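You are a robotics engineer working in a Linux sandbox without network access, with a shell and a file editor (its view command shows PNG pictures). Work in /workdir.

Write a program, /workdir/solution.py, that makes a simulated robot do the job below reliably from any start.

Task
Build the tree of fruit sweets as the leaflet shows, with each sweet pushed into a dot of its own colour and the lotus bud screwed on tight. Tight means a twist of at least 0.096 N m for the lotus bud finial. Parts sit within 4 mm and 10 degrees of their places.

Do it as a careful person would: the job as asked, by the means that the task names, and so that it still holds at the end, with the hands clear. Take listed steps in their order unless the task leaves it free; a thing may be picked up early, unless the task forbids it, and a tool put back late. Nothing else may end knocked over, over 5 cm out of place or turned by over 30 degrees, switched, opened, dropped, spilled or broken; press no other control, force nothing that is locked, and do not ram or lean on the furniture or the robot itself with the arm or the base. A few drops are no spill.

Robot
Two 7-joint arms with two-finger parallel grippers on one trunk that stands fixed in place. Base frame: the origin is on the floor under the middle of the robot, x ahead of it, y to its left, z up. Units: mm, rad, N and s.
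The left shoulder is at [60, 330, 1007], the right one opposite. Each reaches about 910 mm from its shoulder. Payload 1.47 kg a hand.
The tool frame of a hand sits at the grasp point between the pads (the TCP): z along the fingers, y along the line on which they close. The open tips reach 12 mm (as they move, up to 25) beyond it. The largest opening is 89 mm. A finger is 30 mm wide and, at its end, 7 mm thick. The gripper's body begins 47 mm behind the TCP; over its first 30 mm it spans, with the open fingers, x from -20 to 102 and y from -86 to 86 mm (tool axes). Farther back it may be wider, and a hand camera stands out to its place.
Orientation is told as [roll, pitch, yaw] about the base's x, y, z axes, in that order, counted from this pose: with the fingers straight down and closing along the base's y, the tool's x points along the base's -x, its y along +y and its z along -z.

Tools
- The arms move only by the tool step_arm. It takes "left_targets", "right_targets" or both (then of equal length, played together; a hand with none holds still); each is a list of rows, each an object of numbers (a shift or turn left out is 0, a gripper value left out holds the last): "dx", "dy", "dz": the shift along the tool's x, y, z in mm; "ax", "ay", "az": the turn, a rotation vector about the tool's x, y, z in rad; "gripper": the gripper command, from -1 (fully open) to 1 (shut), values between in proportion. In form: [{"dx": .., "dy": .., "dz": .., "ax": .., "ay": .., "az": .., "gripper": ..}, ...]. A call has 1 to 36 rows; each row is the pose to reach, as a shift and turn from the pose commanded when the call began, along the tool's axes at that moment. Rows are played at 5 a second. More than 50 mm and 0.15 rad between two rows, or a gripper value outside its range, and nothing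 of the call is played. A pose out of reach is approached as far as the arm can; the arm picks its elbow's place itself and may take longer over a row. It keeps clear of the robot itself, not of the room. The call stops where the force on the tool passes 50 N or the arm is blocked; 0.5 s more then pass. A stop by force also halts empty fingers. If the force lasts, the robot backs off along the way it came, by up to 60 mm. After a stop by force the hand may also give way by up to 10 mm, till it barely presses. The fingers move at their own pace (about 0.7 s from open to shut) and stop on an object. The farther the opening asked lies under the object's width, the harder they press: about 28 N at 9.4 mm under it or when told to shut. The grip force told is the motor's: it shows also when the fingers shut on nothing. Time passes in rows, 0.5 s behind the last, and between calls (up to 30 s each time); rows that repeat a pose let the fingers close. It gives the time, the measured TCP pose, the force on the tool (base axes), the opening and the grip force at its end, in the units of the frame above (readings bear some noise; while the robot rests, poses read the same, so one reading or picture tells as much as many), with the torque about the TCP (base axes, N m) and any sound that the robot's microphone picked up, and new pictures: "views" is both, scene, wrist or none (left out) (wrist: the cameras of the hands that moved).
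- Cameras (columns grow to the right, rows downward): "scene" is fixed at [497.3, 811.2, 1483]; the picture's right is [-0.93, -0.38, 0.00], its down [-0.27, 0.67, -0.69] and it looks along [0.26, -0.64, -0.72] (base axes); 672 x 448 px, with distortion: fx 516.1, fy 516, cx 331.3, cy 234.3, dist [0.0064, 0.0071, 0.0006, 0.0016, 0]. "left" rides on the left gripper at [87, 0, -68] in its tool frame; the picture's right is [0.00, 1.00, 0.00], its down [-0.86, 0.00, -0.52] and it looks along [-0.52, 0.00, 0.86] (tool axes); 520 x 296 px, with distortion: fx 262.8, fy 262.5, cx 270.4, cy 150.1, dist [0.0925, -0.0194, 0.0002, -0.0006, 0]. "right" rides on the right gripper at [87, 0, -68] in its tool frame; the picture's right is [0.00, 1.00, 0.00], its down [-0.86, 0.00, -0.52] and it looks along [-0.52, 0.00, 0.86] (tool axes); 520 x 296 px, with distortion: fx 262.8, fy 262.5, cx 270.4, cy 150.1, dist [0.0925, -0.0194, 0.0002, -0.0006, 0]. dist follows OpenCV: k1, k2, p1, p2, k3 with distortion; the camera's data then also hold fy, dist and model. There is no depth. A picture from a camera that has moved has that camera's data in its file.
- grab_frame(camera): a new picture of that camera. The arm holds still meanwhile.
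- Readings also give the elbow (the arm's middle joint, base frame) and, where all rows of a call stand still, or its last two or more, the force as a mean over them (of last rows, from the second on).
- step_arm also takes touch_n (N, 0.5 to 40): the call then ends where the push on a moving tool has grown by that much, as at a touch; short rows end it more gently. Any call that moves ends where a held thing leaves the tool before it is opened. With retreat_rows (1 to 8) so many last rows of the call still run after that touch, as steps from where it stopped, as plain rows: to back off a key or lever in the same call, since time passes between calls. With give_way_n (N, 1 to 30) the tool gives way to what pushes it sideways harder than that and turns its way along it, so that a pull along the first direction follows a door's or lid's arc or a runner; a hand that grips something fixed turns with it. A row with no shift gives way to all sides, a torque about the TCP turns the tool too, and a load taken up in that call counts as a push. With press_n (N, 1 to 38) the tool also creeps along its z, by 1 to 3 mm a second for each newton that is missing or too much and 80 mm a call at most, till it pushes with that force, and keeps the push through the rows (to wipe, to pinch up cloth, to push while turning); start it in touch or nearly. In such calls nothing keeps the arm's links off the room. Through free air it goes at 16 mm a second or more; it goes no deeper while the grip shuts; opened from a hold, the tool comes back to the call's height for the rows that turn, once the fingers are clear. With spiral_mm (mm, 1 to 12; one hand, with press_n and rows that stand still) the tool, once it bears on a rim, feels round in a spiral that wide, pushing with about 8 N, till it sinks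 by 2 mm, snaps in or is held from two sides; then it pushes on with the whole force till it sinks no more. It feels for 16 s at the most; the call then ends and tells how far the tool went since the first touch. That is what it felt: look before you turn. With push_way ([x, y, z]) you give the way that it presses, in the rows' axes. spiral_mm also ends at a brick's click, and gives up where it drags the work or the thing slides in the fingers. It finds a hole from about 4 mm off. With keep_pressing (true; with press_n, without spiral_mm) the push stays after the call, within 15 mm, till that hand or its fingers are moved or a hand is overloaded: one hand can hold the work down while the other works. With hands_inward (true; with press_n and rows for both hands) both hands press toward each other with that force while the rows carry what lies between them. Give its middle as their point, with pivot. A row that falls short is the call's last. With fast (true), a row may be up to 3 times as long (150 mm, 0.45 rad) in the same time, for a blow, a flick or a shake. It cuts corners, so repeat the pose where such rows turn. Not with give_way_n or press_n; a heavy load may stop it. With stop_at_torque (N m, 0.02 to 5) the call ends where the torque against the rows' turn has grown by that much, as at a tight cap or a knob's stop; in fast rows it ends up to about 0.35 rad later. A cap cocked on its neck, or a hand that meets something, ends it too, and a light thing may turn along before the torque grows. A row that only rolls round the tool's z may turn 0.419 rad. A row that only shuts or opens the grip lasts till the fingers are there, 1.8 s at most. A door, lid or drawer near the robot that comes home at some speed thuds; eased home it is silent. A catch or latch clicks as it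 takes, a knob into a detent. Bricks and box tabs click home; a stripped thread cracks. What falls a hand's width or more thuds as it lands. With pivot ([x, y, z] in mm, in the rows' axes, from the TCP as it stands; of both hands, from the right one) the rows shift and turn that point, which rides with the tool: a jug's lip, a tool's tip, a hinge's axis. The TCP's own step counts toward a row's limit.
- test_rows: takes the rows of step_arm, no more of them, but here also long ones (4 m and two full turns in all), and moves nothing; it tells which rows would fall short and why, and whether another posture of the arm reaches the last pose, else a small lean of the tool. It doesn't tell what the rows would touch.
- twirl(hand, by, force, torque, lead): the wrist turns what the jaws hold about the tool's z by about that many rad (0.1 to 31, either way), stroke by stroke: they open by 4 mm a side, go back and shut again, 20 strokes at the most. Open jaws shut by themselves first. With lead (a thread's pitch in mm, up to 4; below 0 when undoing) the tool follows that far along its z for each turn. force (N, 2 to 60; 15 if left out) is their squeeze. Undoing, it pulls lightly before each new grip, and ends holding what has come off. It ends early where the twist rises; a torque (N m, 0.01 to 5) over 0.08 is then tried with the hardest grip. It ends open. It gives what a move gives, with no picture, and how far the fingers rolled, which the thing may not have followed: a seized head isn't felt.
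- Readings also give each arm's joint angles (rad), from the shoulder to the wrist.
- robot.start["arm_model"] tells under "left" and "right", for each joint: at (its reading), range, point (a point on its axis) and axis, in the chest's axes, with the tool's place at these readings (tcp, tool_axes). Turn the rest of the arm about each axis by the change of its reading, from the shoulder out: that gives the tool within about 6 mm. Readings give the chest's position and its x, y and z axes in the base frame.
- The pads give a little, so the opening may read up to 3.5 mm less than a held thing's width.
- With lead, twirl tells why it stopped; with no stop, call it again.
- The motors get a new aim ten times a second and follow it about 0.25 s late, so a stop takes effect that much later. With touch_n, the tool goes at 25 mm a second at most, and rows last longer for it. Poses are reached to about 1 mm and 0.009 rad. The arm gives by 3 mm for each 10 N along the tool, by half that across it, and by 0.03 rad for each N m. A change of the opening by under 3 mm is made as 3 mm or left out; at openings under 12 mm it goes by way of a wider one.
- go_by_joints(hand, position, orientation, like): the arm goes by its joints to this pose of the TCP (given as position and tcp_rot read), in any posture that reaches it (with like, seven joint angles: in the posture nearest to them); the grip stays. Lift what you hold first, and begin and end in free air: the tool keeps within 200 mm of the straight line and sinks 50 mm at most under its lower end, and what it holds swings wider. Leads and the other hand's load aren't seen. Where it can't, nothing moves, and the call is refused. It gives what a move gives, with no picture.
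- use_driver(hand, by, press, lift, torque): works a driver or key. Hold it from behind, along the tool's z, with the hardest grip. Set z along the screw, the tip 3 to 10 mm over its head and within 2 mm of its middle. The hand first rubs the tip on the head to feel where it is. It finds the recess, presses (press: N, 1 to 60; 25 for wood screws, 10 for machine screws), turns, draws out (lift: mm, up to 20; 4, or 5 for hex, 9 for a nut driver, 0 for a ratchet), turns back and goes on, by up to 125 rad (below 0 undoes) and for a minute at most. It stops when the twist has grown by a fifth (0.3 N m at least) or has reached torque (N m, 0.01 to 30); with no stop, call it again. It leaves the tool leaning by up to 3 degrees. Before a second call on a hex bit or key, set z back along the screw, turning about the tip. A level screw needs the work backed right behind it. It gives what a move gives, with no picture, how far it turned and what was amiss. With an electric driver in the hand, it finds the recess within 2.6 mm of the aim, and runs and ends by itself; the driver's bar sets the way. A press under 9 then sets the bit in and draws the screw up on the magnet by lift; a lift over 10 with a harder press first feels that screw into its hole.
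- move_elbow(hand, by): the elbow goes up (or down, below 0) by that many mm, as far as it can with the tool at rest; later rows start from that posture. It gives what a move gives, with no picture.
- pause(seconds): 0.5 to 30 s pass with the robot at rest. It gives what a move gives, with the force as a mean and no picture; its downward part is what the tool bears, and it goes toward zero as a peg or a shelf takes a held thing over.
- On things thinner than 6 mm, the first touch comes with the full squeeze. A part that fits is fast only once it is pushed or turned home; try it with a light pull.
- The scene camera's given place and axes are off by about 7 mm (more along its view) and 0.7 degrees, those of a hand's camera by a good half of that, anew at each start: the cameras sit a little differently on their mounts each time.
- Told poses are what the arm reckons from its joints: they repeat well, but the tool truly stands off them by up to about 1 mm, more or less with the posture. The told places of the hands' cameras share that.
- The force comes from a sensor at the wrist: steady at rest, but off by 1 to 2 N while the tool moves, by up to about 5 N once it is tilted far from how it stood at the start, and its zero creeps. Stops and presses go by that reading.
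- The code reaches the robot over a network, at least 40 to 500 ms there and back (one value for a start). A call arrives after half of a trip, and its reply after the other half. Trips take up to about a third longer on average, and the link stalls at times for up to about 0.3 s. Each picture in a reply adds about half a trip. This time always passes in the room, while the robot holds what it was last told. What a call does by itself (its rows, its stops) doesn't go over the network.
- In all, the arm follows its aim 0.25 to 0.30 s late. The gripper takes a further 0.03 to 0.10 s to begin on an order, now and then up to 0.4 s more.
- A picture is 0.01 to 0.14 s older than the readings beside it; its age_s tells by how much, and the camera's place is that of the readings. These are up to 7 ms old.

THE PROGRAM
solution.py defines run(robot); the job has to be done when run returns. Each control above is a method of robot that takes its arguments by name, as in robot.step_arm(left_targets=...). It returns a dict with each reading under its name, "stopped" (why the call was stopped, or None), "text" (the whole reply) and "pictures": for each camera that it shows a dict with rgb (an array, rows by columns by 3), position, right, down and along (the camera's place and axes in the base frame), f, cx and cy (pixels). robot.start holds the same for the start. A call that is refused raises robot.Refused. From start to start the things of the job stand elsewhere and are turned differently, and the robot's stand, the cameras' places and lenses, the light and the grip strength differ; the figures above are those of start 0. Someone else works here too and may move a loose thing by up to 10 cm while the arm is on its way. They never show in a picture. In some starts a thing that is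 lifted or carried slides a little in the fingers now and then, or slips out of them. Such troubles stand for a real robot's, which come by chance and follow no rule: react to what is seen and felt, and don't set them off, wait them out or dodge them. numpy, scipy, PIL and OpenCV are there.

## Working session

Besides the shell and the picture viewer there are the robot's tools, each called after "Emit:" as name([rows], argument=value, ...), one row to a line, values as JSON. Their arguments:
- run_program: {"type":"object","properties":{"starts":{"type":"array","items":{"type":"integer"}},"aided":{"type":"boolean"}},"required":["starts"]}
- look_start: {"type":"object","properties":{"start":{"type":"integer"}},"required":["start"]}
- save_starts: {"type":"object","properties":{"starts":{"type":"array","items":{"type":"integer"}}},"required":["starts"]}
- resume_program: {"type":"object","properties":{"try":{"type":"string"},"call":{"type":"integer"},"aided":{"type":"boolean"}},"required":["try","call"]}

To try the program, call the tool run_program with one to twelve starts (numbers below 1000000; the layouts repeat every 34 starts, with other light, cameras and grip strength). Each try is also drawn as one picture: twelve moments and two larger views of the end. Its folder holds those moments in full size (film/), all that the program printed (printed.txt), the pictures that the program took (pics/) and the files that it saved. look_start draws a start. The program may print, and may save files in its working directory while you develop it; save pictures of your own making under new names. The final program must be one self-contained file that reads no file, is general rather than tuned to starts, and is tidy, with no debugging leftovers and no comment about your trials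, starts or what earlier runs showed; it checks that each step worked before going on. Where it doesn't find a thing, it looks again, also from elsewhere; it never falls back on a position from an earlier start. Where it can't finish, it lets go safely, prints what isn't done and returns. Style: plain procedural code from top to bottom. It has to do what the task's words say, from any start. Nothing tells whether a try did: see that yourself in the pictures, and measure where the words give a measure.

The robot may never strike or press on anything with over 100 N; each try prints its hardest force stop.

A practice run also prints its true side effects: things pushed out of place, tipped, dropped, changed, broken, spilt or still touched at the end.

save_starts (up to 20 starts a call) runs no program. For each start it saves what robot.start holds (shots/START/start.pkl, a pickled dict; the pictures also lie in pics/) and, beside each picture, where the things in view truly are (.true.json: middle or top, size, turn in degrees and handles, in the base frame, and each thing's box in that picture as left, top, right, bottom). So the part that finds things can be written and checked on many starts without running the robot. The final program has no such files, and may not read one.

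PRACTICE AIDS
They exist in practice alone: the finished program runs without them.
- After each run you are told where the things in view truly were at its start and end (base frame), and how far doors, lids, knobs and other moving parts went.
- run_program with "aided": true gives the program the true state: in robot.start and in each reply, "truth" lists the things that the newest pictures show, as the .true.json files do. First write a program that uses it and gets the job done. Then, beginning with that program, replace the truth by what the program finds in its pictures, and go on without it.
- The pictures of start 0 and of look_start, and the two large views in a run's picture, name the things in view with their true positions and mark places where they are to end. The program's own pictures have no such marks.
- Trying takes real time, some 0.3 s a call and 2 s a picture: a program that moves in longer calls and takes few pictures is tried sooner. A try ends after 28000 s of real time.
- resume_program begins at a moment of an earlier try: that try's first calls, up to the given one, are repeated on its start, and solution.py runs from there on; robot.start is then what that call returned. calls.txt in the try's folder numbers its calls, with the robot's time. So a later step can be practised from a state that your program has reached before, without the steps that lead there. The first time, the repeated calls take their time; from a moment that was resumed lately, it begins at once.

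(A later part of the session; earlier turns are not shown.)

```bash
cd /workdir && cat src/motion.py src/plan.py
```

```text
from plan import *
#--
HANDS_DOWN = np.diag([-1.0, 1.0, -1.0])


class Stuck(Exception):
    """The job cannot go on."""


def tool_pose(job, hand):
    """The measured position and axes of a hand."""
    return (np.array(job.reply[hand + '_position'], float),
            Rotation.from_euler('xyz', job.reply[hand + '_tcp_rot']).as_matrix() @ HANDS_DOWN)


def opening_of(job, hand):
    return job.reply[hand + '_gripper_width']


def force_on(job, hand):
    return np.array(job.reply[hand + '_force'], float)


def aim_of(job, hand):
    """Position, heading and tilt that the hand was last sent to."""
    position, axes, wound = job.aims[hand]
    return position, wound + wrap(np.arctan2(axes[0, 1], -axes[1, 1]) - wound), np.arctan2(axes[2, 0], -axes[2, 2])


def take_bearings(job, hand):
    """Aims a hand where it stands; with its fingers down, the last joint tells how far its heading is wound up."""
    position, axes = tool_pose(job, hand)
    job.aims[hand] = position, axes, bearing(hand, position) + job.reply[hand + '_joint angles'][6] * np.sign(SHOULDERS[hand][1])


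def go(job, hand, *stops, step=45.0, opening=None, **options):
    """Moves a hand through poses (position, heading, tilt); False if the move was stopped."""
    path, last = [], aim_of(job, hand)
    for stop in stops:
        turn = np.hypot(stop[1] - last[1], stop[2] - last[2])
        count = int(max(np.linalg.norm(stop[0] - last[0]) / step, turn / 0.13)) + 1
        path += [[a + (b - a) * min(k / count, 1) for a, b in zip(last, stop)] for k in range(1, count + 2)]
        last = stop
    for first in range(0, len(path), 23):
        origin, axes, _ = job.aims[hand]
        rows = []
        for position, heading, tilt in path[first:first + 23]:
            change = np.r_[(position - origin) @ axes, Rotation.from_matrix(axes.T @ attitude(heading, tilt)).as_rotvec()]
            rows.append(dict(zip(('dx', 'dy', 'dz', 'ax', 'ay', 'az'), map(float, change))))
        if opening is not None:
            rows[0]['gripper'] = 1 - 2 * opening / 89
        job.reply = job.robot.step_arm(**{hand + '_targets': rows}, **options)
        if job.holding and (opening_of(job, hand) < 4 or 'left the tool' in str(job.reply['stopped'])):
            job.holding = None
        reached, turned = tool_pose(job, hand)
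        if job.reply['stopped'] or 'out of reach' in job.reply['text']:
            job.aims[hand] = reached, turned, min((row[1] for row in path), key=lambda its: np.linalg.norm(attitude(its, 0)[:, 1] - turned[:, 1]))
            return False
        sent = attitude(heading, tilt)
        job.aims[hand] = (position + reached) / 2, Rotation.from_matrix([sent, turned]).mean().as_matrix(), heading
    return True


def raised(stop, height):
    return stop[0] + height * UP, stop[1], stop[2]


def grip(job, hand, opening):
    job.reply = job.robot.step_arm(**{hand + '_targets': [{'gripper': 1 - 2 * opening / 89}]})


def travel(job, hand, stop, opening=None):
    """Takes an empty hand up, over everything on the table and down to a pose."""
    if job.working not in (None, hand):
        park(job, job.working)
    job.working = hand
    start = aim_of(job, hand)
    lowest = min((gripper_hull(40) @ attitude(*end[1:])[2]).min() for end in (start, stop))
    level = max(max(solids(job)[:, 3].max(), TABLE + 80) + 18 - lowest, min(start[0][2], stop[0][2]))
    corners = [within_reach(hand, *raised(end, level - end[0][2])) for end in (start, stop) if end[0][2] < level - 3]
    if distance(start[0], stop[0]) < 12 and np.hypot(start[1] - stop[1], start[2] - stop[2]) < 0.2:
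        corners = []
    go(job, hand, *corners, stop, opening=opening)


def lift(job):
    """Lifts the held thing just free, and draws it out from under the tiers of the tree."""
    plan = job.holding
    position, heading, tilt = raised(aim_of(job, plan.hand), PIN + 6)
    stops, load = [within_reach(plan.hand, position, heading, tilt)], plan.load @ attitude(heading, tilt).T + position
    for name in job.tree[1:]:
        centre = job.things[name][:3]
        overlap = radius_of(name) + 6 - distance(load[load[:, 2] < centre[2] + DISC], centre).min(initial=999)
        if overlap > 0 and len(stops) == 1:
            away = (load.mean(0) - centre) * [1, 1, 0]
            stops.append((position + overlap * away / np.linalg.norm(away), heading, tilt))
    go(job, plan.hand, *stops, step=7)


def haul(job, stop):
    """Carries the held thing to a pose, rising only as what lies under its way asks; False if it does not get there."""
    plan = job.holding
    if plan:
        lift(job)
    for attempt in range(2):
        if not job.holding:
            return False
        start, end = np.r_[aim_of(job, plan.hand)], np.r_[stop]
        corner, level, rows = (start + end) / 2, start[2], []
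        if plan.kind not in SWEETS:
            corner[:3] = choose_route(job, plan, start[:3], end[:3])
        for first, last in ((start, corner), (corner, end)):
            leg = np.linspace(first, last, 2 + int(max(distance(first, last) / 25, *abs(last - first)[3:] / 0.3)))
            needs = [safe_height(job, (row[:3], *row[3:]), 16) for row in leg]
            for row, need in zip(leg, np.maximum(needs[:-1], needs[1:])):
                if need > level:
                    rows += [(row, level), (row, need + 6)]
                    level = need + 6
            rows.append((last, level))
        go(job, plan.hand, *[within_reach(plan.hand, np.r_[row[:2], height], *row[3:]) for row, height in rows], stop, step=30)
        if job.holding and np.linalg.norm(tool_pose(job, plan.hand)[0] - stop[0]) < 12:
            return True
    return False


def park(job, hand):
    """Takes a hand back to its own side, out of the other's way, with the elbow up."""
    side = np.sign(SHOULDERS[hand][1])
    rest = SHOULDERS[hand] + [400, 200 * side, 40]
    heading = bearing(hand, rest)
    if job.working == hand:
        travel(job, hand, (rest, np.clip(aim_of(job, hand)[1], heading - 2, heading + 2), 0.0))
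    with contextlib.suppress(job.robot.Refused):
        job.reply = job.robot.go_by_joints(hand=hand, position=rest.tolist(), orientation=[0.0, 0.0, wrap(heading + np.pi)],
                                           like=[-side * heading, 0.2, 0.0, 1.6, 0.0, 1.4, 0.0])
    take_bearings(job, hand)
    job.working = None


def view_from(job, name, picture):
    view = make_view(picture, job.mounts[name], job.whites[name])
    view.fixed = name == 'scene'
    return view


def look(job, name):
    return view_from(job, name, job.robot.grab_frame(camera=name)['pictures'][name])


def lower(job, hand, stop, touch, step):
    """Lowers a hand to a pose by feel; gives by how much it stays above it."""
    go(job, hand, stop, step=step, touch_n=touch)
    return tool_pose(job, hand)[0][2] - stop[0][2]


def hover(job, plan, foot):
    travel(job, plan.hand, raised(tool_at(plan, foot[:3] + plan.aside, plan.pick, plan.lean), plan.hover), plan.opening)


def take(job, plan, foot):
    """Brings the open fingers round a thing and shuts them; if they do not get it, they open and rise again."""
    stop, beside = (tool_at(plan, foot[:3] + shift, plan.pick, plan.lean) for shift in (0, plan.aside))
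    if go(job, plan.hand, raised(beside, plan.hover - 22), step=20) and lower(job, plan.hand, beside, 5, 5) < max(2.5, plan.bite - 4):
        if plan.aside.any():
            go(job, plan.hand, stop, step=4, touch_n=5)
        grip(job, plan.hand, 0)
        if plan.width - 4.5 < opening_of(job, plan.hand) < plan.opening - 6:
            plan.load = (plan.shape + foot[:3] - stop[0]) @ attitude(*stop[1:])
            job.holding = plan
        if plan.aside.any():
            go(job, plan.hand, raised(beside, 4), step=6)
    if not job.holding:
        let_go(job, plan)
    return job.holding is not None


def let_go(job, plan):
    job.holding = None
    grip(job, plan.hand, plan.opening)
    go(job, plan.hand, within_reach(plan.hand, *raised(aim_of(job, plan.hand), plan.hover)), step=25)


def set_down(job, plan, berth):
    """Carries the held thing to a place on the table and lets go of it where it touches."""
    stop = tool_at(plan, np.r_[berth[:2], TABLE], plan.put)
    haul(job, raised(stop, plan.hover))
    for push in range(2):
        position, heading, tilt = aim_of(job, plan.hand)
        if not job.holding or lower(job, plan.hand, (np.r_[position[:2], stop[0][2] - 12], heading, tilt), 5, 3) < 30:
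            break
    let_go(job, plan)


def put_away(job):
    """Sets the held thing down on the nearest free place, in the attitude in which it was taken."""
    plan = job.holding
    plan.tilt, plan.lean = plan.tilt - plan.lean, 0.0
    berth = free_place(job, plan.hand, aim_of(job, plan.hand)[0], radius_of(plan.kind) + 30)
    plan.put = best_heading(plan, berth + 5 * UP, solids(job))[1]
    set_down(job, plan, berth)


def search(spacing):
    """Shifts (ahead, aside) and turns that are tried in a widening pattern round a seat."""
    return np.vstack([np.zeros(3), ring(spacing, count=6), ring(2 * spacing, count=12)])


def settle(job, plan, seat, depth, touch, tries):
    """Lowers the held thing until it is home; where it bears on a rim, it tries the places and turns beside it."""
    hand, above = plan.hand, depth + 10
    for ahead, aside, turn in tries:
        stop = tool_at(plan, place(np.array([ahead, aside, 0]), np.r_[seat, plan.put]), plan.put + turn)
        go(job, hand, raised(stop, above), step=15)
        free, above = force_on(job, hand), depth + 4
        for push in range(3):
            short = lower(job, hand, raised(stop, -5), touch, 2.5) - 5
            if not job.holding or short < -3.5:
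                return False
            if short < 2.6 or (push == 2 and short < depth / 2):
                return True
            if short > depth - 3:
                break
            stop = (stop[0] + np.clip(0.3 * (force_on(job, hand) - free) * [1, 1, 0], -1.5, 1.5), *stop[1:])
            go(job, hand, raised(stop, short + 1.5))
        above = max(above, short + 4)
        go(job, hand, raised(aim_of(job, hand), above - short), step=6)
    return False
from find import *
#--
SHOULDERS = {'left': np.array([60.0, 330.0, 1007.0]), 'right': np.array([60.0, -330.0, 1007.0])}
HANDS = tuple(SHOULDERS)
BERTHS = {'small tier': 164, 'bud': 138}
CAMERA_PLACE, CAMERA_AXIS = np.array([87.0, 0.0, -68.0]), np.array([-0.52, 0.0, 0.86])
ARM_SPAN, WRIST_OFFSET, WRIST_LENGTH = 636.0, 76.0, 247.0
AROUND = np.array(sorted(np.arange(-2.4, 2.41, 0.15), key=abs))


def bearing(hand, point):
    away = point[:3] - SHOULDERS[hand]
    return np.arctan2(away[1], away[0])


def attitude(heading, tilt):
    """Tool axes with the camera's side facing the heading and the fingers leaning that way by the tilt."""
    ahead = heading_vector(heading)
    x, z = ahead * np.cos(tilt) + UP * np.sin(tilt), ahead * np.sin(tilt) - UP * np.cos(tilt)
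    return np.column_stack([x, np.cross(z, x), z])


def stretch(hand, position, axes):
    """How far the wrist has to be from the shoulder for this pose of the tool."""
    x, y, z = (SHOULDERS[hand] - position) @ axes
    return np.hypot(np.hypot(x, y) - WRIST_OFFSET, z + WRIST_LENGTH)


def within_reach(hand, position, heading, tilt):
    """The same pose, drawn toward the shoulder as far as it has to be."""
    back = -heading_vector(bearing(hand, position))
    pull = next((pull for pull in range(0, 400, 4) if stretch(hand, position + pull * back, attitude(heading, tilt)) < ARM_SPAN + 3), 0)
    return position + pull * back, heading, tilt


def tip_length(opening):
    return np.sqrt(55 ** 2 - (opening / 2 - 9) ** 2) - 30


@functools.cache
def gripper_hull(opening):
    """Points on the fingers, their links, the palm and the camera, in the tool's axes."""
    side, tip = opening / 2, tip_length(opening)
    boxes = [((-15, 15), (side, side + 7), (tip - 17, tip)), ((-15, 15), (side, side + 11), (tip - 36, tip - 18)),
             ((-17, 17), (side, side + 20), (tip - 48, tip - 46)), ((-20, 20), (8, side + 42), (tip - 68, tip - 62)),
             ((-42, 42), (4, 56), (-78, -77)), ((-48, -47), (4, 45), (-240, -90)), ((55, 103), (4, 46), (-48, -47))]
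    half = np.vstack([list(itertools.product(*[np.linspace(low, high, 1 + int(np.ceil((high - low - 1) / 12))) for low, high in box]))
                      for box in boxes])
    return np.vstack([half, half * [1, -1, 1]])


def safe_height(job, stop, margin):
    """The lowest height for this pose at which the hand and its load clear everything by a margin."""
    plan, obstacles = job.holding, solids(job)
    body = np.vstack([gripper_hull(plan.width), plan.load]) if plan else gripper_hull(89)
    points = body @ attitude(*stop[1:]).T + stop[0] * [1, 1, 0]
    beneath = distance(points[:, None], obstacles) < obstacles[:, 2] + margin
    return (np.where(beneath, obstacles[:, 3], TABLE + 37) - points[:, 2:]).max() + margin


def grasp_of(kind):
    """How a thing is held: how high above its foot, how far below that the fingers may reach, and how wide it is there."""
    radius = radius_of(kind)
    if kind in SWEETS:
        waist = SWEETS[kind].waist
        sizes, profile = (waist, waist - 2.2, 2 * radius, 11, 60), ((-PIN, 0), *SWEETS[kind].profile)
    elif kind in TIERS:
        sizes, profile = (40, 19, 2 * TIERS[kind].post, 22, 70), [(0, radius * share) for share in (0.25, 0.5, 0.75, 1)]
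    elif kind == 'pedestal':
        sizes, profile = (PLATE_HEIGHT + 7, 5.5, 17, 21, 55), PEDESTAL
    else:
        sizes, profile = (22, 14, 2 * radius, 17, 65), BUD
    height, depth, width, play, hover = sizes
    return SimpleNamespace(kind=kind, height=height, depth=depth, bed=depth, width=width, opening=width + play, hover=hover,
                           lean=0.0, aside=np.zeros(3), shape=lathe(profile, 24))


def new_plan(grasp, hand, tilt):
    """A grasp by a hand at a tilt, with the finger tips as deep as they may be where it picks and where it puts."""
    across = np.arange(-8, 8.1, 0.5)
    depths = np.min([(room - 15 * abs(np.sin(its)) - across * np.sin(its)) / max(np.cos(its), 0.1)
                     for room, its in ((grasp.depth, tilt), (grasp.bed, tilt - grasp.lean))], 0)
    best = (depths - 0.02 * across ** 2).argmax()
    return SimpleNamespace(**vars(grasp), hand=hand, tilt=tilt, bite=depths[best], cost=np.inf,
                           hold=np.array([across[best], 0.0, tip_length(grasp.width) - depths[best]]))


def tool_at(plan, foot, heading, lean=0.0):
    """The pose of the hand (position, heading, tilt) that holds a thing whose foot is here."""
    return foot[:3] + plan.height * UP - attitude(heading, plan.tilt - lean) @ plan.hold, heading, plan.tilt - lean


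def pose_cost(plan, foot, heading, obstacles, lean=0.0):
    """How awkward it is for a hand to hold a thing whose foot is here."""
    position, _, tilt = tool_at(plan, foot, heading, lean)
    axes, turned = attitude(heading, tilt), abs(heading - bearing(plan.hand, foot))
    span = max(stretch(plan.hand, position + rise * UP, axes) for rise in (0, plan.hover))
    if span > ARM_SPAN or turned > (2.41 if tilt < 0.8 else 1.21):
        return np.inf
    hull = gripper_hull(plan.opening)
    points, tips = hull @ axes.T + position, hull[:, 2] > tip_length(plan.opening) - 37
    obstacles = obstacles[distance(obstacles, position) < 280 + obstacles[:, 2]]
    gaps = np.max([distance(points[:, None], obstacles) - obstacles[:, 2], points[:, 2:] - obstacles[:, 3], obstacles[:, 4] - points[:, 2:]], 0)
    gap = np.where(tips[:, None] & (obstacles[:, 3] < points[tips, 2].min() + 1), 50, gaps).min()
    return 0.25 * turned + 0.02 * max(0, span - ARM_SPAN + 20) + 0.03 * max(0, 7 - gap) ** 2 if gap > -1 else np.inf


def best_heading(plan, foot, obstacles, headings=None):
    """Cost and heading of the best way to hold a thing whose foot is here."""
    headings = bearing(plan.hand, foot) + AROUND if headings is None else headings
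    costs = [pose_cost(plan, foot, heading, obstacles) for heading in headings]
    return min(costs), headings[np.argmin(costs)]


def plan_move(hands, kind, source, target, obstacles, picks=None, turns=None):
    """The hand, tilt and headings that carry an upright thing best from one foot point to another.

    picks limits the headings at the source, turns the angles by which the thing may be turned on the way.
    """
    best = SimpleNamespace(cost=np.inf)
    for tilt, hand in itertools.product(np.arange(0, 1.0, 0.08), hands):
        if 2 * tilt > best.cost:
            break
        plan = new_plan(grasp_of(kind), hand, tilt)
        starts = bearing(hand, source) + AROUND if picks is None else picks
        costs = sorted((2 * tilt + pose_cost(plan, source, heading, obstacles), heading) for heading in starts)
        for cost, pick in costs[:1 if turns is None else 20]:
            if cost < best.cost:
                more, put = best_heading(plan, target, obstacles, None if turns is None else pick + turns)
                if cost + more < best.cost:
                    best, plan.cost, plan.pick, plan.put = plan, cost + more, pick, put
    return best


def pick_cost(job, plan):
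    """How awkward it is to get at a fallen thing: from above or else, under a tier, from the side."""
    cost = pose_cost(plan, plan.source, plan.pick, solids(job), plan.lean)
    if cost < np.inf or plan.kind in TIERS:
        return cost
    plan.aside = -30 * np.sign(plan.tilt - plan.lean) * heading_vector(plan.pick)
    return 3 + sum(pose_cost(plan, plan.source + share * plan.aside, plan.pick, solids(job, overhang=share < 1), plan.lean)
                   for share in (0, 0.5, 1)) / 2


def plan_fallen(job, kind, foot, turn, dots):
    """The best way to pick up a thing that leans or lies: to stand it up or, failing that, to lay it in a handier place.

    The fingers close across its axis, so that a change of the hand's tilt changes its lean by as much.
    """
    axis, obstacles, best = turn.apply(UP), solids(job), SimpleNamespace(cost=np.inf)
    way, lean = np.arctan2(axis[1], axis[0]), np.arccos(np.clip(axis[2], -1, 1))
    skews = (None,) if kind in TIERS else (None, 0.0, 0.5, -0.5, 1.0, -1.0, 1.5)
    for skew, hand, side in itertools.product(skews, HANDS, (1, -1)):
        grasp, off = grasp_of(kind), (side < 0) * np.pi + (skew or 0)
        source = foot + grasp.height * (axis - UP)
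        pick = bearing(hand, source) + wrap(way + off - bearing(hand, source))
        grasp.shape = turn.apply(grasp.shape) + foot - source
        grasp.bed = np.inf if kind in TIERS else grasp.width / 2 - 2
        berths = [(None, free_place(job, hand, source, radius_of(kind) + room)) for room in (20, 70)]
        if skew is None:
            grasp.lean, grasp.depth = side * lean, grasp.depth + 3
            targets, penalty = [(dot, position_of(job, dot)) for dot in dots] or berths, 0
        else:
            grasp.lean, grasp.depth = side * min(lean - 1.4, 1) * (lean > (3 if skew else 2)), grasp.bed
            grasp.opening = min(88, round(2 * abs(grasp.shape @ heading_vector(pick + np.pi / 2)).max()) + 12)
            targets, penalty = [(None, berth + (grasp.width / 2 - grasp.height) * UP) for _, berth in berths], 6 + 4 * abs(skew)
        for first in np.arange(-0.6, 1.2, 0.1):
            plan = new_plan(grasp, hand, first + grasp.lean)
            cost = penalty + 0.3 * abs(first) + 0.3 * max(0, 8 - plan.bite) + 4 * max(0, plan.tilt - 1.5)
            if cost < best.cost and plan.bite > 2 and -0.55 < plan.tilt < 1.75:
                plan.source, plan.pick = source, pick
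                cost += pick_cost(job, plan)
                for dot, target in targets if cost < best.cost else ():
                    ends = None if skew is None else bearing(hand, target) + wrap(off + np.array([0, 0.8, -0.8]))
                    more, put = best_heading(plan, target, obstacles, ends)
                    if cost + more < best.cost:
                        best, plan.cost, plan.put, plan.target, plan.dot = plan, cost + more, put, target, dot
    return best


def footprints(job, without=()):
    """What stands on the table as x, y and radius."""
    found = [(*pose[:2], radius_of(name)) for name, pose in job.things.items() if name not in ('block', *without)]
    return np.array(found + [(x, y, 31) for x, y, _ in place(HOLES, job.things['block'])])


def room_at(points, prints):
    return (distance(points[..., None, :], prints) - prints[:, 2]).min(-1)


def table_spots(job, radius, step=8):
    """Places for a thing of this radius within the part of the table that the things at the start showed to be there."""
    spots, prints = table_grid(step).reshape(-1, 3), job.layout
    return spots[(spots[:, 0] - radius > (prints[:, 0] - prints[:, 2]).min()) & (spots[:, 0] + radius < prints[:, 0].max() + 40)
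                 & (spots[:, 1] > prints[:, 1].min() - 130) & (spots[:, 1] < prints[:, 1].max() + 130)]


def free_place(job, hand, near, radius, prints=None):
    """A free place for a thing of this radius, near to a point and in easy reach of a hand."""
    spots = table_spots(job, min(radius, 100))
    room = room_at(spots, footprints(job) if prints is None else prints) - max(radius, 30)
    far = np.maximum(distance(spots, SHOULDERS[hand]) - 660, 0)
    return spots[(distance(spots, near) + 4 * far - 20 * np.minimum(room, 22)).argmin()]


def choose_site(job):
    """A place for the tree that both arms reach, with room to work around it."""
    spots = table_spots(job, 55)
    spots = spots[distance(spots, SHOULDERS['left']) < 625]
    needs = {'large tier': 178, 'medium tier': 190}
    short = sum(np.maximum(need - distance(spots, job.things[name]), 0) for name, need in needs.items())
    short += np.maximum(134 - room_at(spots, footprints(job, job.things)), 0)
    crowded = sum(distance(spots, job.things[name]) < need for name, need in BERTHS.items())
    way = distance(spots, SHOULDERS['right']) + 0.2 * distance(spots, job.things['pedestal'])
    return spots[(way + 8 * short + 120 * crowded).argmin()]


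def choose_route(job, plan, start, end):
    """A corner by way of which a part goes over bare table, as far as that can be."""
    prints, shoulder = footprints(job, [plan.kind, *job.tree]), SHOULDERS[plan.hand]
    corners = table_spots(job, 55, 12)
    corners = np.vstack([corners[(distance(corners, (start + end) / 2) < 130)
                                 & (distance(corners, shoulder) < max(distance(start, shoulder), 640))], (start + end) / 2])
    share = np.linspace(0.15, 1, 12)[:, None, None]
    room = np.minimum(*[room_at(foot + share * (corners - foot), prints).min(0) for foot in (start, end)]) - radius_of(plan.kind)
    return corners[(np.minimum(room, 15) - 0.05 * (distance(corners, start) + distance(corners, end))).argmax()]
```

```bash
cd /workdir && cat src/vision.py src/find.py
```

```text
import contextlib
import functools
import itertools
from types import SimpleNamespace

import cv2
import numpy as np
from scipy.optimize import least_squares
from scipy.spatial.transform import Rotation

TABLE = 720.0
UP = np.array([0.0, 0.0, 1.0])
THIRD = 2 * np.pi / 3
HUES = {'purple': (-85, -8), 'pink': (-42, -1), 'red': (-1, 19), 'orange': (19, 38), 'yellow': (38, 62),
        'green': (66, 135)}
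TINTS = {'purple': (0.55, 0.18, 0.53), 'pink': (1.7, 0.85, 1.15), 'red': (1.2, 0.2, 0.05), 'orange': (1.5, 0.85, 0.1),
         'yellow': (1.5, 1.2, 0.1), 'green': (0.43, 0.74, 0.12), 'grey': (1.0, 1.0, 1.0)}


def wrap(angle, period=2 * np.pi):
    return (angle + period / 2) % period - period / 2


def distance(a, b):
    return np.linalg.norm(np.asarray(a)[..., :2] - np.asarray(b)[..., :2], axis=-1)


def heading_vector(angle):
    return np.stack([np.cos(angle), np.sin(angle), np.zeros_like(angle)], -1)


def ring(radius, height=0.0, count=48, phase=0.0):
    return radius * heading_vector(phase + np.arange(count) * 2 * np.pi / count) + height * UP


def lathe(profile, count=48):
    return np.vstack([ring(radius, height, count, height) for height, radius in profile])


def camera(picture, mount):
    u, _, v = np.linalg.svd(np.array([picture['right'], picture['down'], picture['along']], float).T)
    axes = u @ v
    return SimpleNamespace(picture=picture, origin=np.array(picture['position']) + axes @ mount[:3],
                           axes=axes @ Rotation.from_rotvec(mount[3:]).as_matrix())


def project(view, points):
    """Pixels of points in the base frame; what lies behind or far beside the camera lands outside the picture."""
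    picture = view.picture
    local = (np.asarray(points, float) - view.origin) @ view.axes
    depth = np.maximum(local[..., 2], 1e-3)
    x, y = np.clip(local[..., 0] / depth, -1.5, 1.5), np.clip(local[..., 1] / depth, -1.5, 1.5)
    k1, k2, p1, p2, k3 = picture['dist']
    r2 = np.minimum(x * x + y * y, 2.0)
    gain = 1 + r2 * (k1 + r2 * (k2 + r2 * k3))
    return np.stack([picture['f'] * (x * gain + 2 * p1 * x * y + p2 * (r2 + 2 * x * x)) + picture['cx'],
                     picture['fy'] * (y * gain + 2 * p2 * x * y + p1 * (r2 + 2 * y * y)) + picture['cy']], -1)


def well_in_view(view, point, margin=25):
    rows, columns = view.picture['rgb'].shape[:2]
    column, row = project(view, point)
    return margin < column < columns - margin and margin < row < rows - margin


def sample(image, pixels, outside=0.0):
    return cv2.remap(image, pixels.astype(np.float32), None, cv2.INTER_LINEAR, borderValue=(outside,) * 3)


def table_grid(step, height=TABLE):
    return np.stack(np.meshgrid(np.arange(480, 980, step), np.arange(-520, 780, step), [height], indexing='ij'), -1)[:, :, 0]


def table_white(picture):
    """The colour of the bare grey table in this camera."""
    pixels = project(camera(picture, np.zeros(6)), table_grid(10)[5:40])
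    colours = sample(picture['rgb'], pixels).reshape(-1, 3)
    return np.median(colours[(colours.min(1) > 0.65 * colours.max(1)) & (colours.min(1) > 45)], 0)


def make_view(picture, mount, white):
    view = camera(picture, mount)
    view.rgb = cv2.GaussianBlur((picture['rgb'] / white).astype(np.float32), (0, 0), 0.7)
    hue, saturation, value = cv2.split(cv2.cvtColor(view.rgb, cv2.COLOR_RGB2HSV))
    hue = (hue + 120) % 360 - 120
    chroma = value * saturation
    vivid = (saturation > 0.3) & (chroma > 0.13)
    masks = {name: vivid & (hue >= low) & (hue < high) for name, (low, high) in HUES.items()}
    dusky = value < 0.45 - 0.012 * hue
    masks['purple'] &= dusky | (hue < -42)
    masks['pink'] &= ~dusky
    filled = cv2.morphologyEx(value, cv2.MORPH_CLOSE, np.ones((13, 13), np.uint8))
    masks['hole'] = cv2.dilate(np.uint8((value < 0.7 * filled) & (filled > 0.8)), np.ones((7, 7), np.uint8))
    masks['grey'] = (saturation < 0.3) & (value > 0.4)
    masks['fruit'] = vivid & ~masks['green']
    masks['gold'] = vivid & (hue > 30) & (hue < 62)
    masks['lit'] = (hue < 19) | (hue > 66) | (chroma > 0.3)
    masks['pale'] = saturation < 0.76
    masks['wood'] = masks['pale'] & (saturation > 0.3) & (hue > 22) & (hue < 56)
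    view.masks = {name: mask.astype(np.float32) for name, mask in masks.items()}
    return view


def contrast(inside, outside):
    """Channel weights that tell two colours apart whatever gloss or grey is added to them."""
    weights = np.subtract(TINTS[inside], TINTS[outside])
    weights -= weights.mean()
    return weights / (weights @ weights)


def outline_shift(view, cloud, weights, span, rough=0.4):
    """How far (pixels) the outline of a convex body lies from that of the cloud; None if it is not clearly seen."""
    field = view.rgb @ np.float32(weights)
    normals = ring(1, count=40)[:, :2]
    pixels = project(view, cloud)
    rim = pixels[(pixels @ normals.T).argmax(0)]
    design = np.c_[normals, np.ones(len(normals))]
    scale = view.picture['f'] / max((cloud.mean(0) - view.origin) @ view.axes[:, 2], 30)
    shift, tolerance = np.zeros(2), 0.5 + rough * scale
    for reach in (span * scale + 2, span * scale / 2 + 2, 1.5 * scale + 2):
        steps = np.arange(-reach, reach, 0.5)
        profiles = sample(field, rim[:, None] + shift + steps[:, None] * normals[:, None], np.nan)
        fall = np.nan_to_num(profiles[:, :-3] - profiles[:, 3:])
        peak = fall.max(1)
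        near = abs(np.arange(fall.shape[1]) - fall.argmax(1)[:, None]) < 6
        share = np.maximum(fall - 0.5 * peak[:, None], 0) * near + 1e-9
        offsets = share @ (steps[:-3] + 0.75) / share.sum(1)
        strong = (peak > max(0.05, 0.25 * np.percentile(peak, 75))) & np.isfinite(profiles).all(1)
        if strong.mean() < 0.6:
            return None
        fit = np.zeros(3)
        for width in (reach, reach / 2, reach / 4 + 0.3, tolerance, tolerance):
            trust = strong / (1 + ((offsets - design @ fit) / width) ** 2) ** 2
            fit = np.linalg.solve(design.T * trust @ design + np.diag([1e-3, 1e-3, 1]), design.T * trust @ offsets)
        shift += fit[:2]
    agree = strong & (abs(offsets - design @ fit) < tolerance)
    return shift if agree.mean() > 0.62 and abs(fit[2]) < 0.8 + 1.2 * scale else None
from vision import *
#--
PLATE_HEIGHT, PLATE_RADIUS = 52.0, 67.0
DISC, POST, PEG, DOT = 15.0, 60.0, 13.0, 14.0
TIERS = {
    'large tier': SimpleNamespace(radius=100, post=20, ring=82, phase=0, dots=('yellow', 'red') * 3),
    'medium tier': SimpleNamespace(radius=70, post=20, ring=52.5, phase=np.pi / 6, dots=('orange', 'purple') * 3),
    'small tier': SimpleNamespace(radius=50, post=12.5, ring=34, phase=0, dots=('pink',) * 3)}
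SWEETS = {
    'red': SimpleNamespace(name='chilli', waist=10, profile=((8, 8.1), (13, 8), (21, 7), (31, 4.5), (39, 1.5))),
    'yellow': SimpleNamespace(name='mango', waist=13, profile=((0, 4), (3, 7.5), (8, 9.8), (13, 10.5), (19, 9.8), (27, 6.5), (33, 1))),
    'orange': SimpleNamespace(name='orange', waist=11, profile=((0, 4), (2, 7.5), (6, 10.8), (11, 12), (16, 10.8), (20, 7.5), (22.5, 3))),
    'purple': SimpleNamespace(name='mangosteen', waist=11.5, profile=((0, 4), (2, 7.7), (6, 11), (11.5, 12.3), (17, 11), (21, 7.5))),
    'pink': SimpleNamespace(name='rose apple', waist=8, profile=((0, 6), (2, 9.3), (7, 10.8), (14, 9.8), (23, 6.8), (28, 2.5)))}
BUD = ((0, 12), (12, 12), (22, 14.3), (35, 9.5), (48, 0.3))
RESTING_LEANS = {'red': (0, 91), 'yellow': (0, 88, 106), 'orange': (0, 62, 90, 134), 'purple': (0, 62, 90, 134, 180),
                 'pink': (0, 93, 106), 'bud': (0, 86)}
PEDESTAL = ((1, 66.3), (PLATE_HEIGHT, 64.3))
GOLD_ON_GREY = (1.4, 0.0, -0.85)
BLOCK_TOP, PITCH, PIN = 22.0, 44.0, 14.0
HOLES = np.array([(PITCH * i, PITCH * j, BLOCK_TOP) for i in (-1, 0, 1) for j in (-2, -1, 0, 1, 2)])


def place(points, pose):
    """Points of a thing in the base frame; a pose is x, y, z of its foot and its turn about the vertical."""
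    return points @ Rotation.from_rotvec(pose[3] * UP).as_matrix().T + pose[:3]


def dots_of(name):
    tier = TIERS[name]
    return ring(tier.ring, DISC, len(tier.dots), tier.phase)


def position_of(job, spot):
    """Where a sweet stands in a hole of the block or on a dot of a tier."""
    name, index = spot
    return place((HOLES if name == 'block' else dots_of(name))[index], job.things[name])


def radius_of(kind):
    if kind in SWEETS:
        return max(radius for _, radius in SWEETS[kind].profile)
    return TIERS[kind].radius if kind in TIERS else PLATE_RADIUS if kind == 'pedestal' else 14.3


def solids(job, without=(), overhang=False):
    """The table and everything on it as upright cylinders: x, y, radius, top and, if overhangs count, bottom."""
    found = [(0, 0, 2000, TABLE, 0)]
    for name, pose in job.things.items():
        if name in without:
            continue
        if name == 'block':
            found += [(x, y, 31, z, 0) for x, y, z in place(HOLES, pose)]
            continue
        if name in TIERS:
            shape = ((radius_of(name), DISC), (TIERS[name].post, POST), (11, POST + PEG))
        elif name == 'pedestal':
            shape = ((radius_of(name), PLATE_HEIGHT), (11, PLATE_HEIGHT + PEG))
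        else:
            shape = ((radius_of(name), 35), (8, 48))
        found += [(*pose[:2], radius, pose[2] + height, pose[2]) for radius, height in shape]
    for spot, colour in job.sweets.items():
        if spot not in without:
            x, y, z = position_of(job, spot)
            found += [(x, y, radius_of(colour), z + 20, z), (x, y, 7, z + SWEETS[colour].profile[-1][0] + 2, z)]
    return np.array(found) * [1, 1, 1, 1, overhang]


def best_match(view, pattern, height, turns, allowed=None, step=3.0):
    """Score and pose at which a pattern, a list of colours with points at one height, agrees best with a view."""
    grid = table_grid(step, height)
    rows, columns = grid.shape[:2]
    maps = [np.pad(sample(view.masks[colour], project(view, grid + points[0, 2] * UP)), 50)
            for colour, points in pattern]
    best = (0.0, None)
    for turn in turns:
        score = 1.0 if allowed is None else allowed(grid)
        for seen, (_, points) in zip(maps, pattern):
            cells = 50 + np.round(place(points, np.array([0, 0, 0, turn]))[:, :2] / step).astype(int)
            score = score * (0.02 + sum(seen[i:i + rows, j:j + columns] for i, j in cells) / len(cells))
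        score = cv2.GaussianBlur(score ** (1 / len(pattern)), (0, 0), 1.0)
        i, j = np.unravel_index(score.argmax(), score.shape)
        if score[i, j] > best[0]:
            best = (score[i, j], np.array([*grid[i, j], turn]))
    return best


def pattern_of(job, name):
    """The colours by which a thing is known, and the turns that have to be tried."""
    if name in TIERS:
        tier, count = TIERS[name], len(TIERS[name].dots)
        marks = [(colour, np.vstack([dot + ring(9, count=4) for dot, its in zip(dots_of(name), tier.dots) if its == colour]))
                 for colour in dict.fromkeys(tier.dots)]
        leaf = ring(tier.ring + 6, DISC, count, tier.phase + np.pi / count)
        return marks + [('green', leaf)], np.arange(-THIRD / 2, THIRD / 2, 6 / tier.ring)
    if name == 'pedestal':
        return [('gold', ring(60, PLATE_HEIGHT, 16)), ('gold', ring(35, PLATE_HEIGHT, 8)), ('gold', ring(60, 0, 16)),
                ('grey', ring(73, PLATE_HEIGHT, 16))], [0.0]
    if name == 'bud':
        return [('gold', ring(5, z, 4)) for z in (8, 22, 34)] + [('grey', ring(32, 22, 12))] * 2, [0.0]
    gaps = np.array([(PITCH * i, PITCH * j, BLOCK_TOP) for i in (-0.5, 0.5) for j in (-1.5, -0.5, 0.5, 1.5)])
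    if not job.sweets:
        return [('fruit', (HOLES[:, None] + ring(5, 11, 3)).reshape(-1, 3)), ('grey', gaps)], np.arange(-1.57, 1.57, 0.06)
    kinds = np.array([job.sweets.get(('block', index), 'hole') for index in range(len(HOLES))])
    marks = [(kind, (HOLES[kinds == kind, None] + (ring(0, 0, 1) if kind == 'hole' else ring(5, 11, 3))).reshape(-1, 3)) for kind in set(kinds)]
    return marks + [('grey', gaps)], np.arange(0, 2 * np.pi, 0.05)


def marks_of(job, name):
    """The outlines by which a thing is measured: a point of it, the body round that point, its contrast and roughness."""
    if name in TIERS:
        return [(dot, np.vstack([ring(DOT)] + [lathe(SWEETS[colour].profile)] * ((name, index) in job.sweets)), contrast(colour, 'green'), 0.4)
                for index, (dot, colour) in enumerate(zip(dots_of(name), TIERS[name].dots))]
    if name == 'block':
        return [(HOLES[index], lathe(SWEETS[colour].profile), contrast(colour, 'grey'), 0.5)
                for (owner, index), colour in job.sweets.items() if owner == 'block']
    if name == 'pedestal':
        return [(PLATE_HEIGHT * UP, lathe(PEDESTAL) - PLATE_HEIGHT * UP, GOLD_ON_GREY, 1.1)]
    return [(22 * UP, lathe(BUD) - 22 * UP, GOLD_ON_GREY, 0.7)]


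def sightings(job, view, name, pose, span):
    """Points of a thing with the pixels at which they are seen."""
    seen = []
    for point, body, weights, rough in marks_of(job, name):
        shift = outline_shift(view, body + place(point, pose), weights, span, rough)
        if shift is not None:
            seen.append((point, project(view, place(point, pose)) + shift))
    return seen


def measure(job, view, name, pose):
    """The exact pose of a thing that stands near this pose, and whether enough of the marks in view agree on it."""
    for span in (5, 2.5):
        seen = sightings(job, view, name, pose, span)
        if not seen:
            return pose, False
        points, pixels = map(np.array, zip(*seen))
        changed = lambda change: pose + [change[0], change[1], 0, change[2] / 100]
        fit = least_squares(lambda change: np.r_[(project(view, place(points, changed(change))) - pixels).ravel(),
                                                 change * [0.02, 0.02, 0.3]], np.zeros(3), loss='soft_l1', f_scale=0.5)
        pose, agreed = changed(fit.x), (np.hypot(*fit.fun[:-3].reshape(-1, 2).T) < 2.5).sum()
    in_view = sum(well_in_view(view, place(point, pose)) for point, *_ in marks_of(job, name))
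    return pose, agreed >= (2 if name in TIERS else max(1, 0.45 * in_view))


def peg_turn(view, pose):
    """The turn of the pedestal's three-sided peg, from the edges between its bright top and its dark sides."""
    brightness = np.log(view.rgb.sum(-1) + 0.1)
    along = np.linspace(-6.5, 6.5, 12)
    shifts = np.array([(x, y, 0) for x in np.arange(-2.5, 2.6, 0.5) for y in np.arange(-2.5, 2.6, 0.5)])
    top = pose[:3] + (PLATE_HEIGHT + PEG) * UP + shifts[:, None]
    steps = []
    for turn in np.radians(np.arange(360)):
        edge = top + along[:, None] * heading_vector(turn + np.pi / 2)
        inner, outer = (sample(brightness, project(view, edge - depth * heading_vector(turn))) for depth in (3.7, 5.6))
        steps.append(np.sort(inner - outer)[:, :9].mean(1))
    score = np.reshape(steps, (3, 120, -1)).sum(0).max(1)
    return wrap(np.radians(score.argmax()), THIRD), score.max()


def sweet_colours(view, pose):
    """For each hole of the block, how much of each colour stands in it."""
    pixels = project(view, place(HOLES, pose)[:, None] + np.vstack([ring(radius, 11, 12) for radius in (3, 6, 9)]))
    return np.stack([sample(view.masks[colour], pixels).mean(1) for colour in SWEETS], 1)


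def hole_hidden(job, view, spot, colour):
    """Whether a colour is seen where the dark hole of a dot or of the block would be."""
    pixels = project(view, position_of(job, spot) + np.vstack([ring(1, count=8), ring(2.5, count=8)]))
    return sample(view.masks[colour], pixels[None]).mean() > 0.6


def painted(view, shapes):
    """A picture of convex bodies, each given as its height, its value and points of it, painted from the table up."""
    canvas = np.zeros(view.rgb.shape[:2], np.float32)
    for _, value, cloud in sorted(shapes, key=lambda shape: shape[0]):
        cv2.fillConvexPoly(canvas, cv2.convexHull(project(view, cloud).round().astype(np.int32)), value)
    return canvas


def accounted_for(job, view):
    """The pixels that show gold or sweet colours of things whose places are known."""
    shapes = []
    for name, pose in job.things.items():
        if name in TIERS:
            tier = TIERS[name]
            shapes += [(pose[2], 1, pose[:3] + lathe(((0, tier.radius), (DISC, tier.radius)))),
                       (pose[2] + 1, 0, pose[:3] + ring(tier.radius - 6, DISC)),
                       (pose[2] + 3, 1, pose[:3] + lathe(((DISC, tier.post + 1), (POST, tier.post + 1), (POST + PEG, 9))))]
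            shapes += [(pose[2] + 2, 1, place(dot + ring(DOT + 1), pose)) for dot in dots_of(name)]
        elif name != 'block':
            shapes.append((pose[2], 1, pose[:3] + lathe(BUD if name == 'bud' else PEDESTAL)))
    for spot, colour in job.sweets.items():
        foot = position_of(job, spot)
        shapes.append((foot[2], 1, foot + lathe(SWEETS[colour].profile) * [1.15, 1.15, 1.05]))
    return cv2.dilate(painted(view, shapes), np.ones((15, 15) if view.fixed else (5, 5), np.uint8)) > 0


def loose_pattern(kind):
    """The coloured points of a tier, the bud or a sweet in its own axes, and a point in the middle of its first colour."""
    if kind in TIERS:
        tier, dots = TIERS[kind], dots_of(kind)
        marks = [(colour, np.vstack([dot + ring(DOT - 1, count=6) for dot, its in zip(dots, tier.dots) if its == colour]))
                 for colour in dict.fromkeys(tier.dots)]
        return marks + [('green', ring(tier.ring + 6, DISC, len(dots), tier.phase + np.pi / len(dots)))], dots[0]
    if kind == 'bud':
        return [('gold', lathe(BUD, 12))], 22 * UP
    return [(kind, lathe(SWEETS[kind].profile, 10)), ('wood', lathe([(-height, 0.8) for height in (3, 6, 9, 12)], 3))], SWEETS[kind].waist * UP


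def patches(view, colour):
    """The pixels of a colour without tinted shadows; a pin is told from a body of like hue by its paleness."""
    shown = view.masks[colour] * view.masks['lit']
    if colour == 'wood':
        return cv2.morphologyEx(shown, cv2.MORPH_OPEN, np.ones((3, 3), np.uint8)) > 0
    body = cv2.morphologyEx(shown, cv2.MORPH_CLOSE, np.ones((5, 5), np.uint8))
    width = 7 if colour in ('yellow', 'orange') else 3
    return cv2.morphologyEx(body, cv2.MORPH_OPEN, cv2.getStructuringElement(cv2.MORPH_ELLIPSE, (width, width))) > 0


def stray_map(job, view, kind):
    """How much of a loose thing's first colour lies round each pixel that no known thing accounts for."""
    return cv2.blur(np.float32(patches(view, loose_pattern(kind)[0][0][0]) & ~accounted_for(job, view)), (9, 9))


def gap_map(view, colour, undecided):
    """How far each pixel lies outside (above 0) or inside the patches of a colour; not a number where that says nothing."""
    shown = patches(view, colour)
    outside, inside = (cv2.distanceTransform(np.uint8(mask), cv2.DIST_L2, 3) for mask in (~shown, shown))
    return np.where(undecided(shown), np.nan, outside - inside + 0.8).astype(np.float32)


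def resting_places(job, step):
    """Points just above every surface on which a small thing can lie."""
    cells = table_grid(step, 11.0).reshape(-1, 3)
    cells = cells[cells[:, 0] < job.layout[:, 0].max() + 130]
    return np.vstack([cells[distance(cells, solid) < solid[2]] + solid[3] * UP for solid in solids(job) if solid[2] > 19])


def turns_of(poses):
    return Rotation.from_rotvec(poses[:, 3:] * [1, 1, 0]) * Rotation.from_rotvec(poses[:, 3:] * UP)


def at_rest(job, kind, poses):
    """The nearest poses (a point of the thing, its lean as a rotation vector, its spin) in which a loose thing can stay."""
    lean, (pattern, anchor) = np.linalg.norm(poses[:, 3:5], axis=1), loose_pattern(kind)
    if kind in TIERS:
        return np.c_[poses[:, :3], poses[:, 3:5] * np.minimum(1, 0.9 / (lean + 1e-9))[:, None], poses[:, 5]]
    leans, beds = np.radians(RESTING_LEANS[kind]), np.array([solid for solid in solids(job) if solid[2] > 19])
    body = np.vstack([points for _, points in pattern]) - anchor
    heights = [(body @ [np.sin(its), 0, -np.cos(its)]).max() if its else anchor[2] for its in leans]
    rest = abs(lean[:, None] - leans).argmin(1)
    tops = np.where(distance(poses[:, None], beds) < beds[:, 2], beds[:, 3], 0) + np.take(heights, rest)[:, None]
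    height = np.take_along_axis(tops, abs(tops - poses[:, 2:3]).argmin(1)[:, None], 1)
    return np.c_[poses[:, :2], height, poses[:, 3:5] * (leans[rest] / (lean + 1e-9))[:, None], np.zeros(len(poses))]


def fit_loose(job, views, kind, near):
    """Score, foot point and turn of a thing that lies near a place, by keeping the best of many poses and varying them."""
    pattern, anchor = loose_pattern(kind)
    normals, random = ring(1, count=16)[:, :2], np.random.default_rng(0)
    covers = [painted(view, [(top, top, ring(radius + 1, top) + [x, y, 0]) for x, y, radius, top, _ in solids(job)[1:]]) for view in views]
    gaps = [[gap_map(view, colour, lambda shown: patches(view, kind) & ~shown if colour == 'wood' else accounted_for(job, view) & shown)
             for view in views] for colour, _ in pattern]

    def scores(poses, spread):
        shares = []
        for maps, (colour, points) in zip(gaps, pattern):
            cloud = (points - anchor) @ turns_of(poses).as_matrix().swapaxes(1, 2) + poses[:, None, :3]
            pixels = np.array([project(view, cloud) for view in views])
            misses = np.array([np.where(sample(cover, its) > cloud[..., 2] + 14, np.nan, sample(gap, its, np.nan))
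                               for gap, cover, its in zip(maps, covers, pixels)])
            if kind in TIERS or colour == 'wood':
                misses = np.maximum(misses, 0)
            else:
                misses = np.take_along_axis(misses, (pixels @ normals.T).argmax(2), 2)
            share = (np.nan_to_num(1 / (1 + (misses / spread) ** 2)).mean((0, 2)) + 0.05) / (np.isfinite(misses).mean((0, 2)) + 0.15)
            shares.append(0.55 + 0.45 * share if colour == 'wood' else share)
        return np.prod(shares, 0) ** (1 / len(shares) if kind in TIERS else 1)

    places = resting_places(job, 2)
    places = places[distance(places, near) < 25 + 1.6 * radius_of(kind)]
    weights = sum(sample(stray_map(job, view, kind), project(view, places)[None])[0] for view in views) ** 3.0 + 1e-4
    poses = np.c_[random.choice(places, 6000, p=weights / weights.sum()), random.uniform(-2.4, 2.4, (6000, 3)) * [1, 1, 1.31]]
    if kind in TIERS:
        poses = poses * [1, 1, 1, 0.12, 0.12, 1]
    size = radius_of(kind) + 14
    for spread in np.geomspace(0.1 * size + 2, 0.4, 16):
        poses = at_rest(job, kind, poses)
        score = scores(poses, spread + 1.2)
        best = poses[score.argsort()[-50:]]
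        poses = np.vstack([best, best.repeat(24, 0) + random.normal(0, spread, (1200, 6)) * [0.6, 0.6, 0.6, *[1 / size] * 3]])
    turn = turns_of(best)[-1]
    return score.max(), best[-1, :3] - turn.apply(anchor), turn
```

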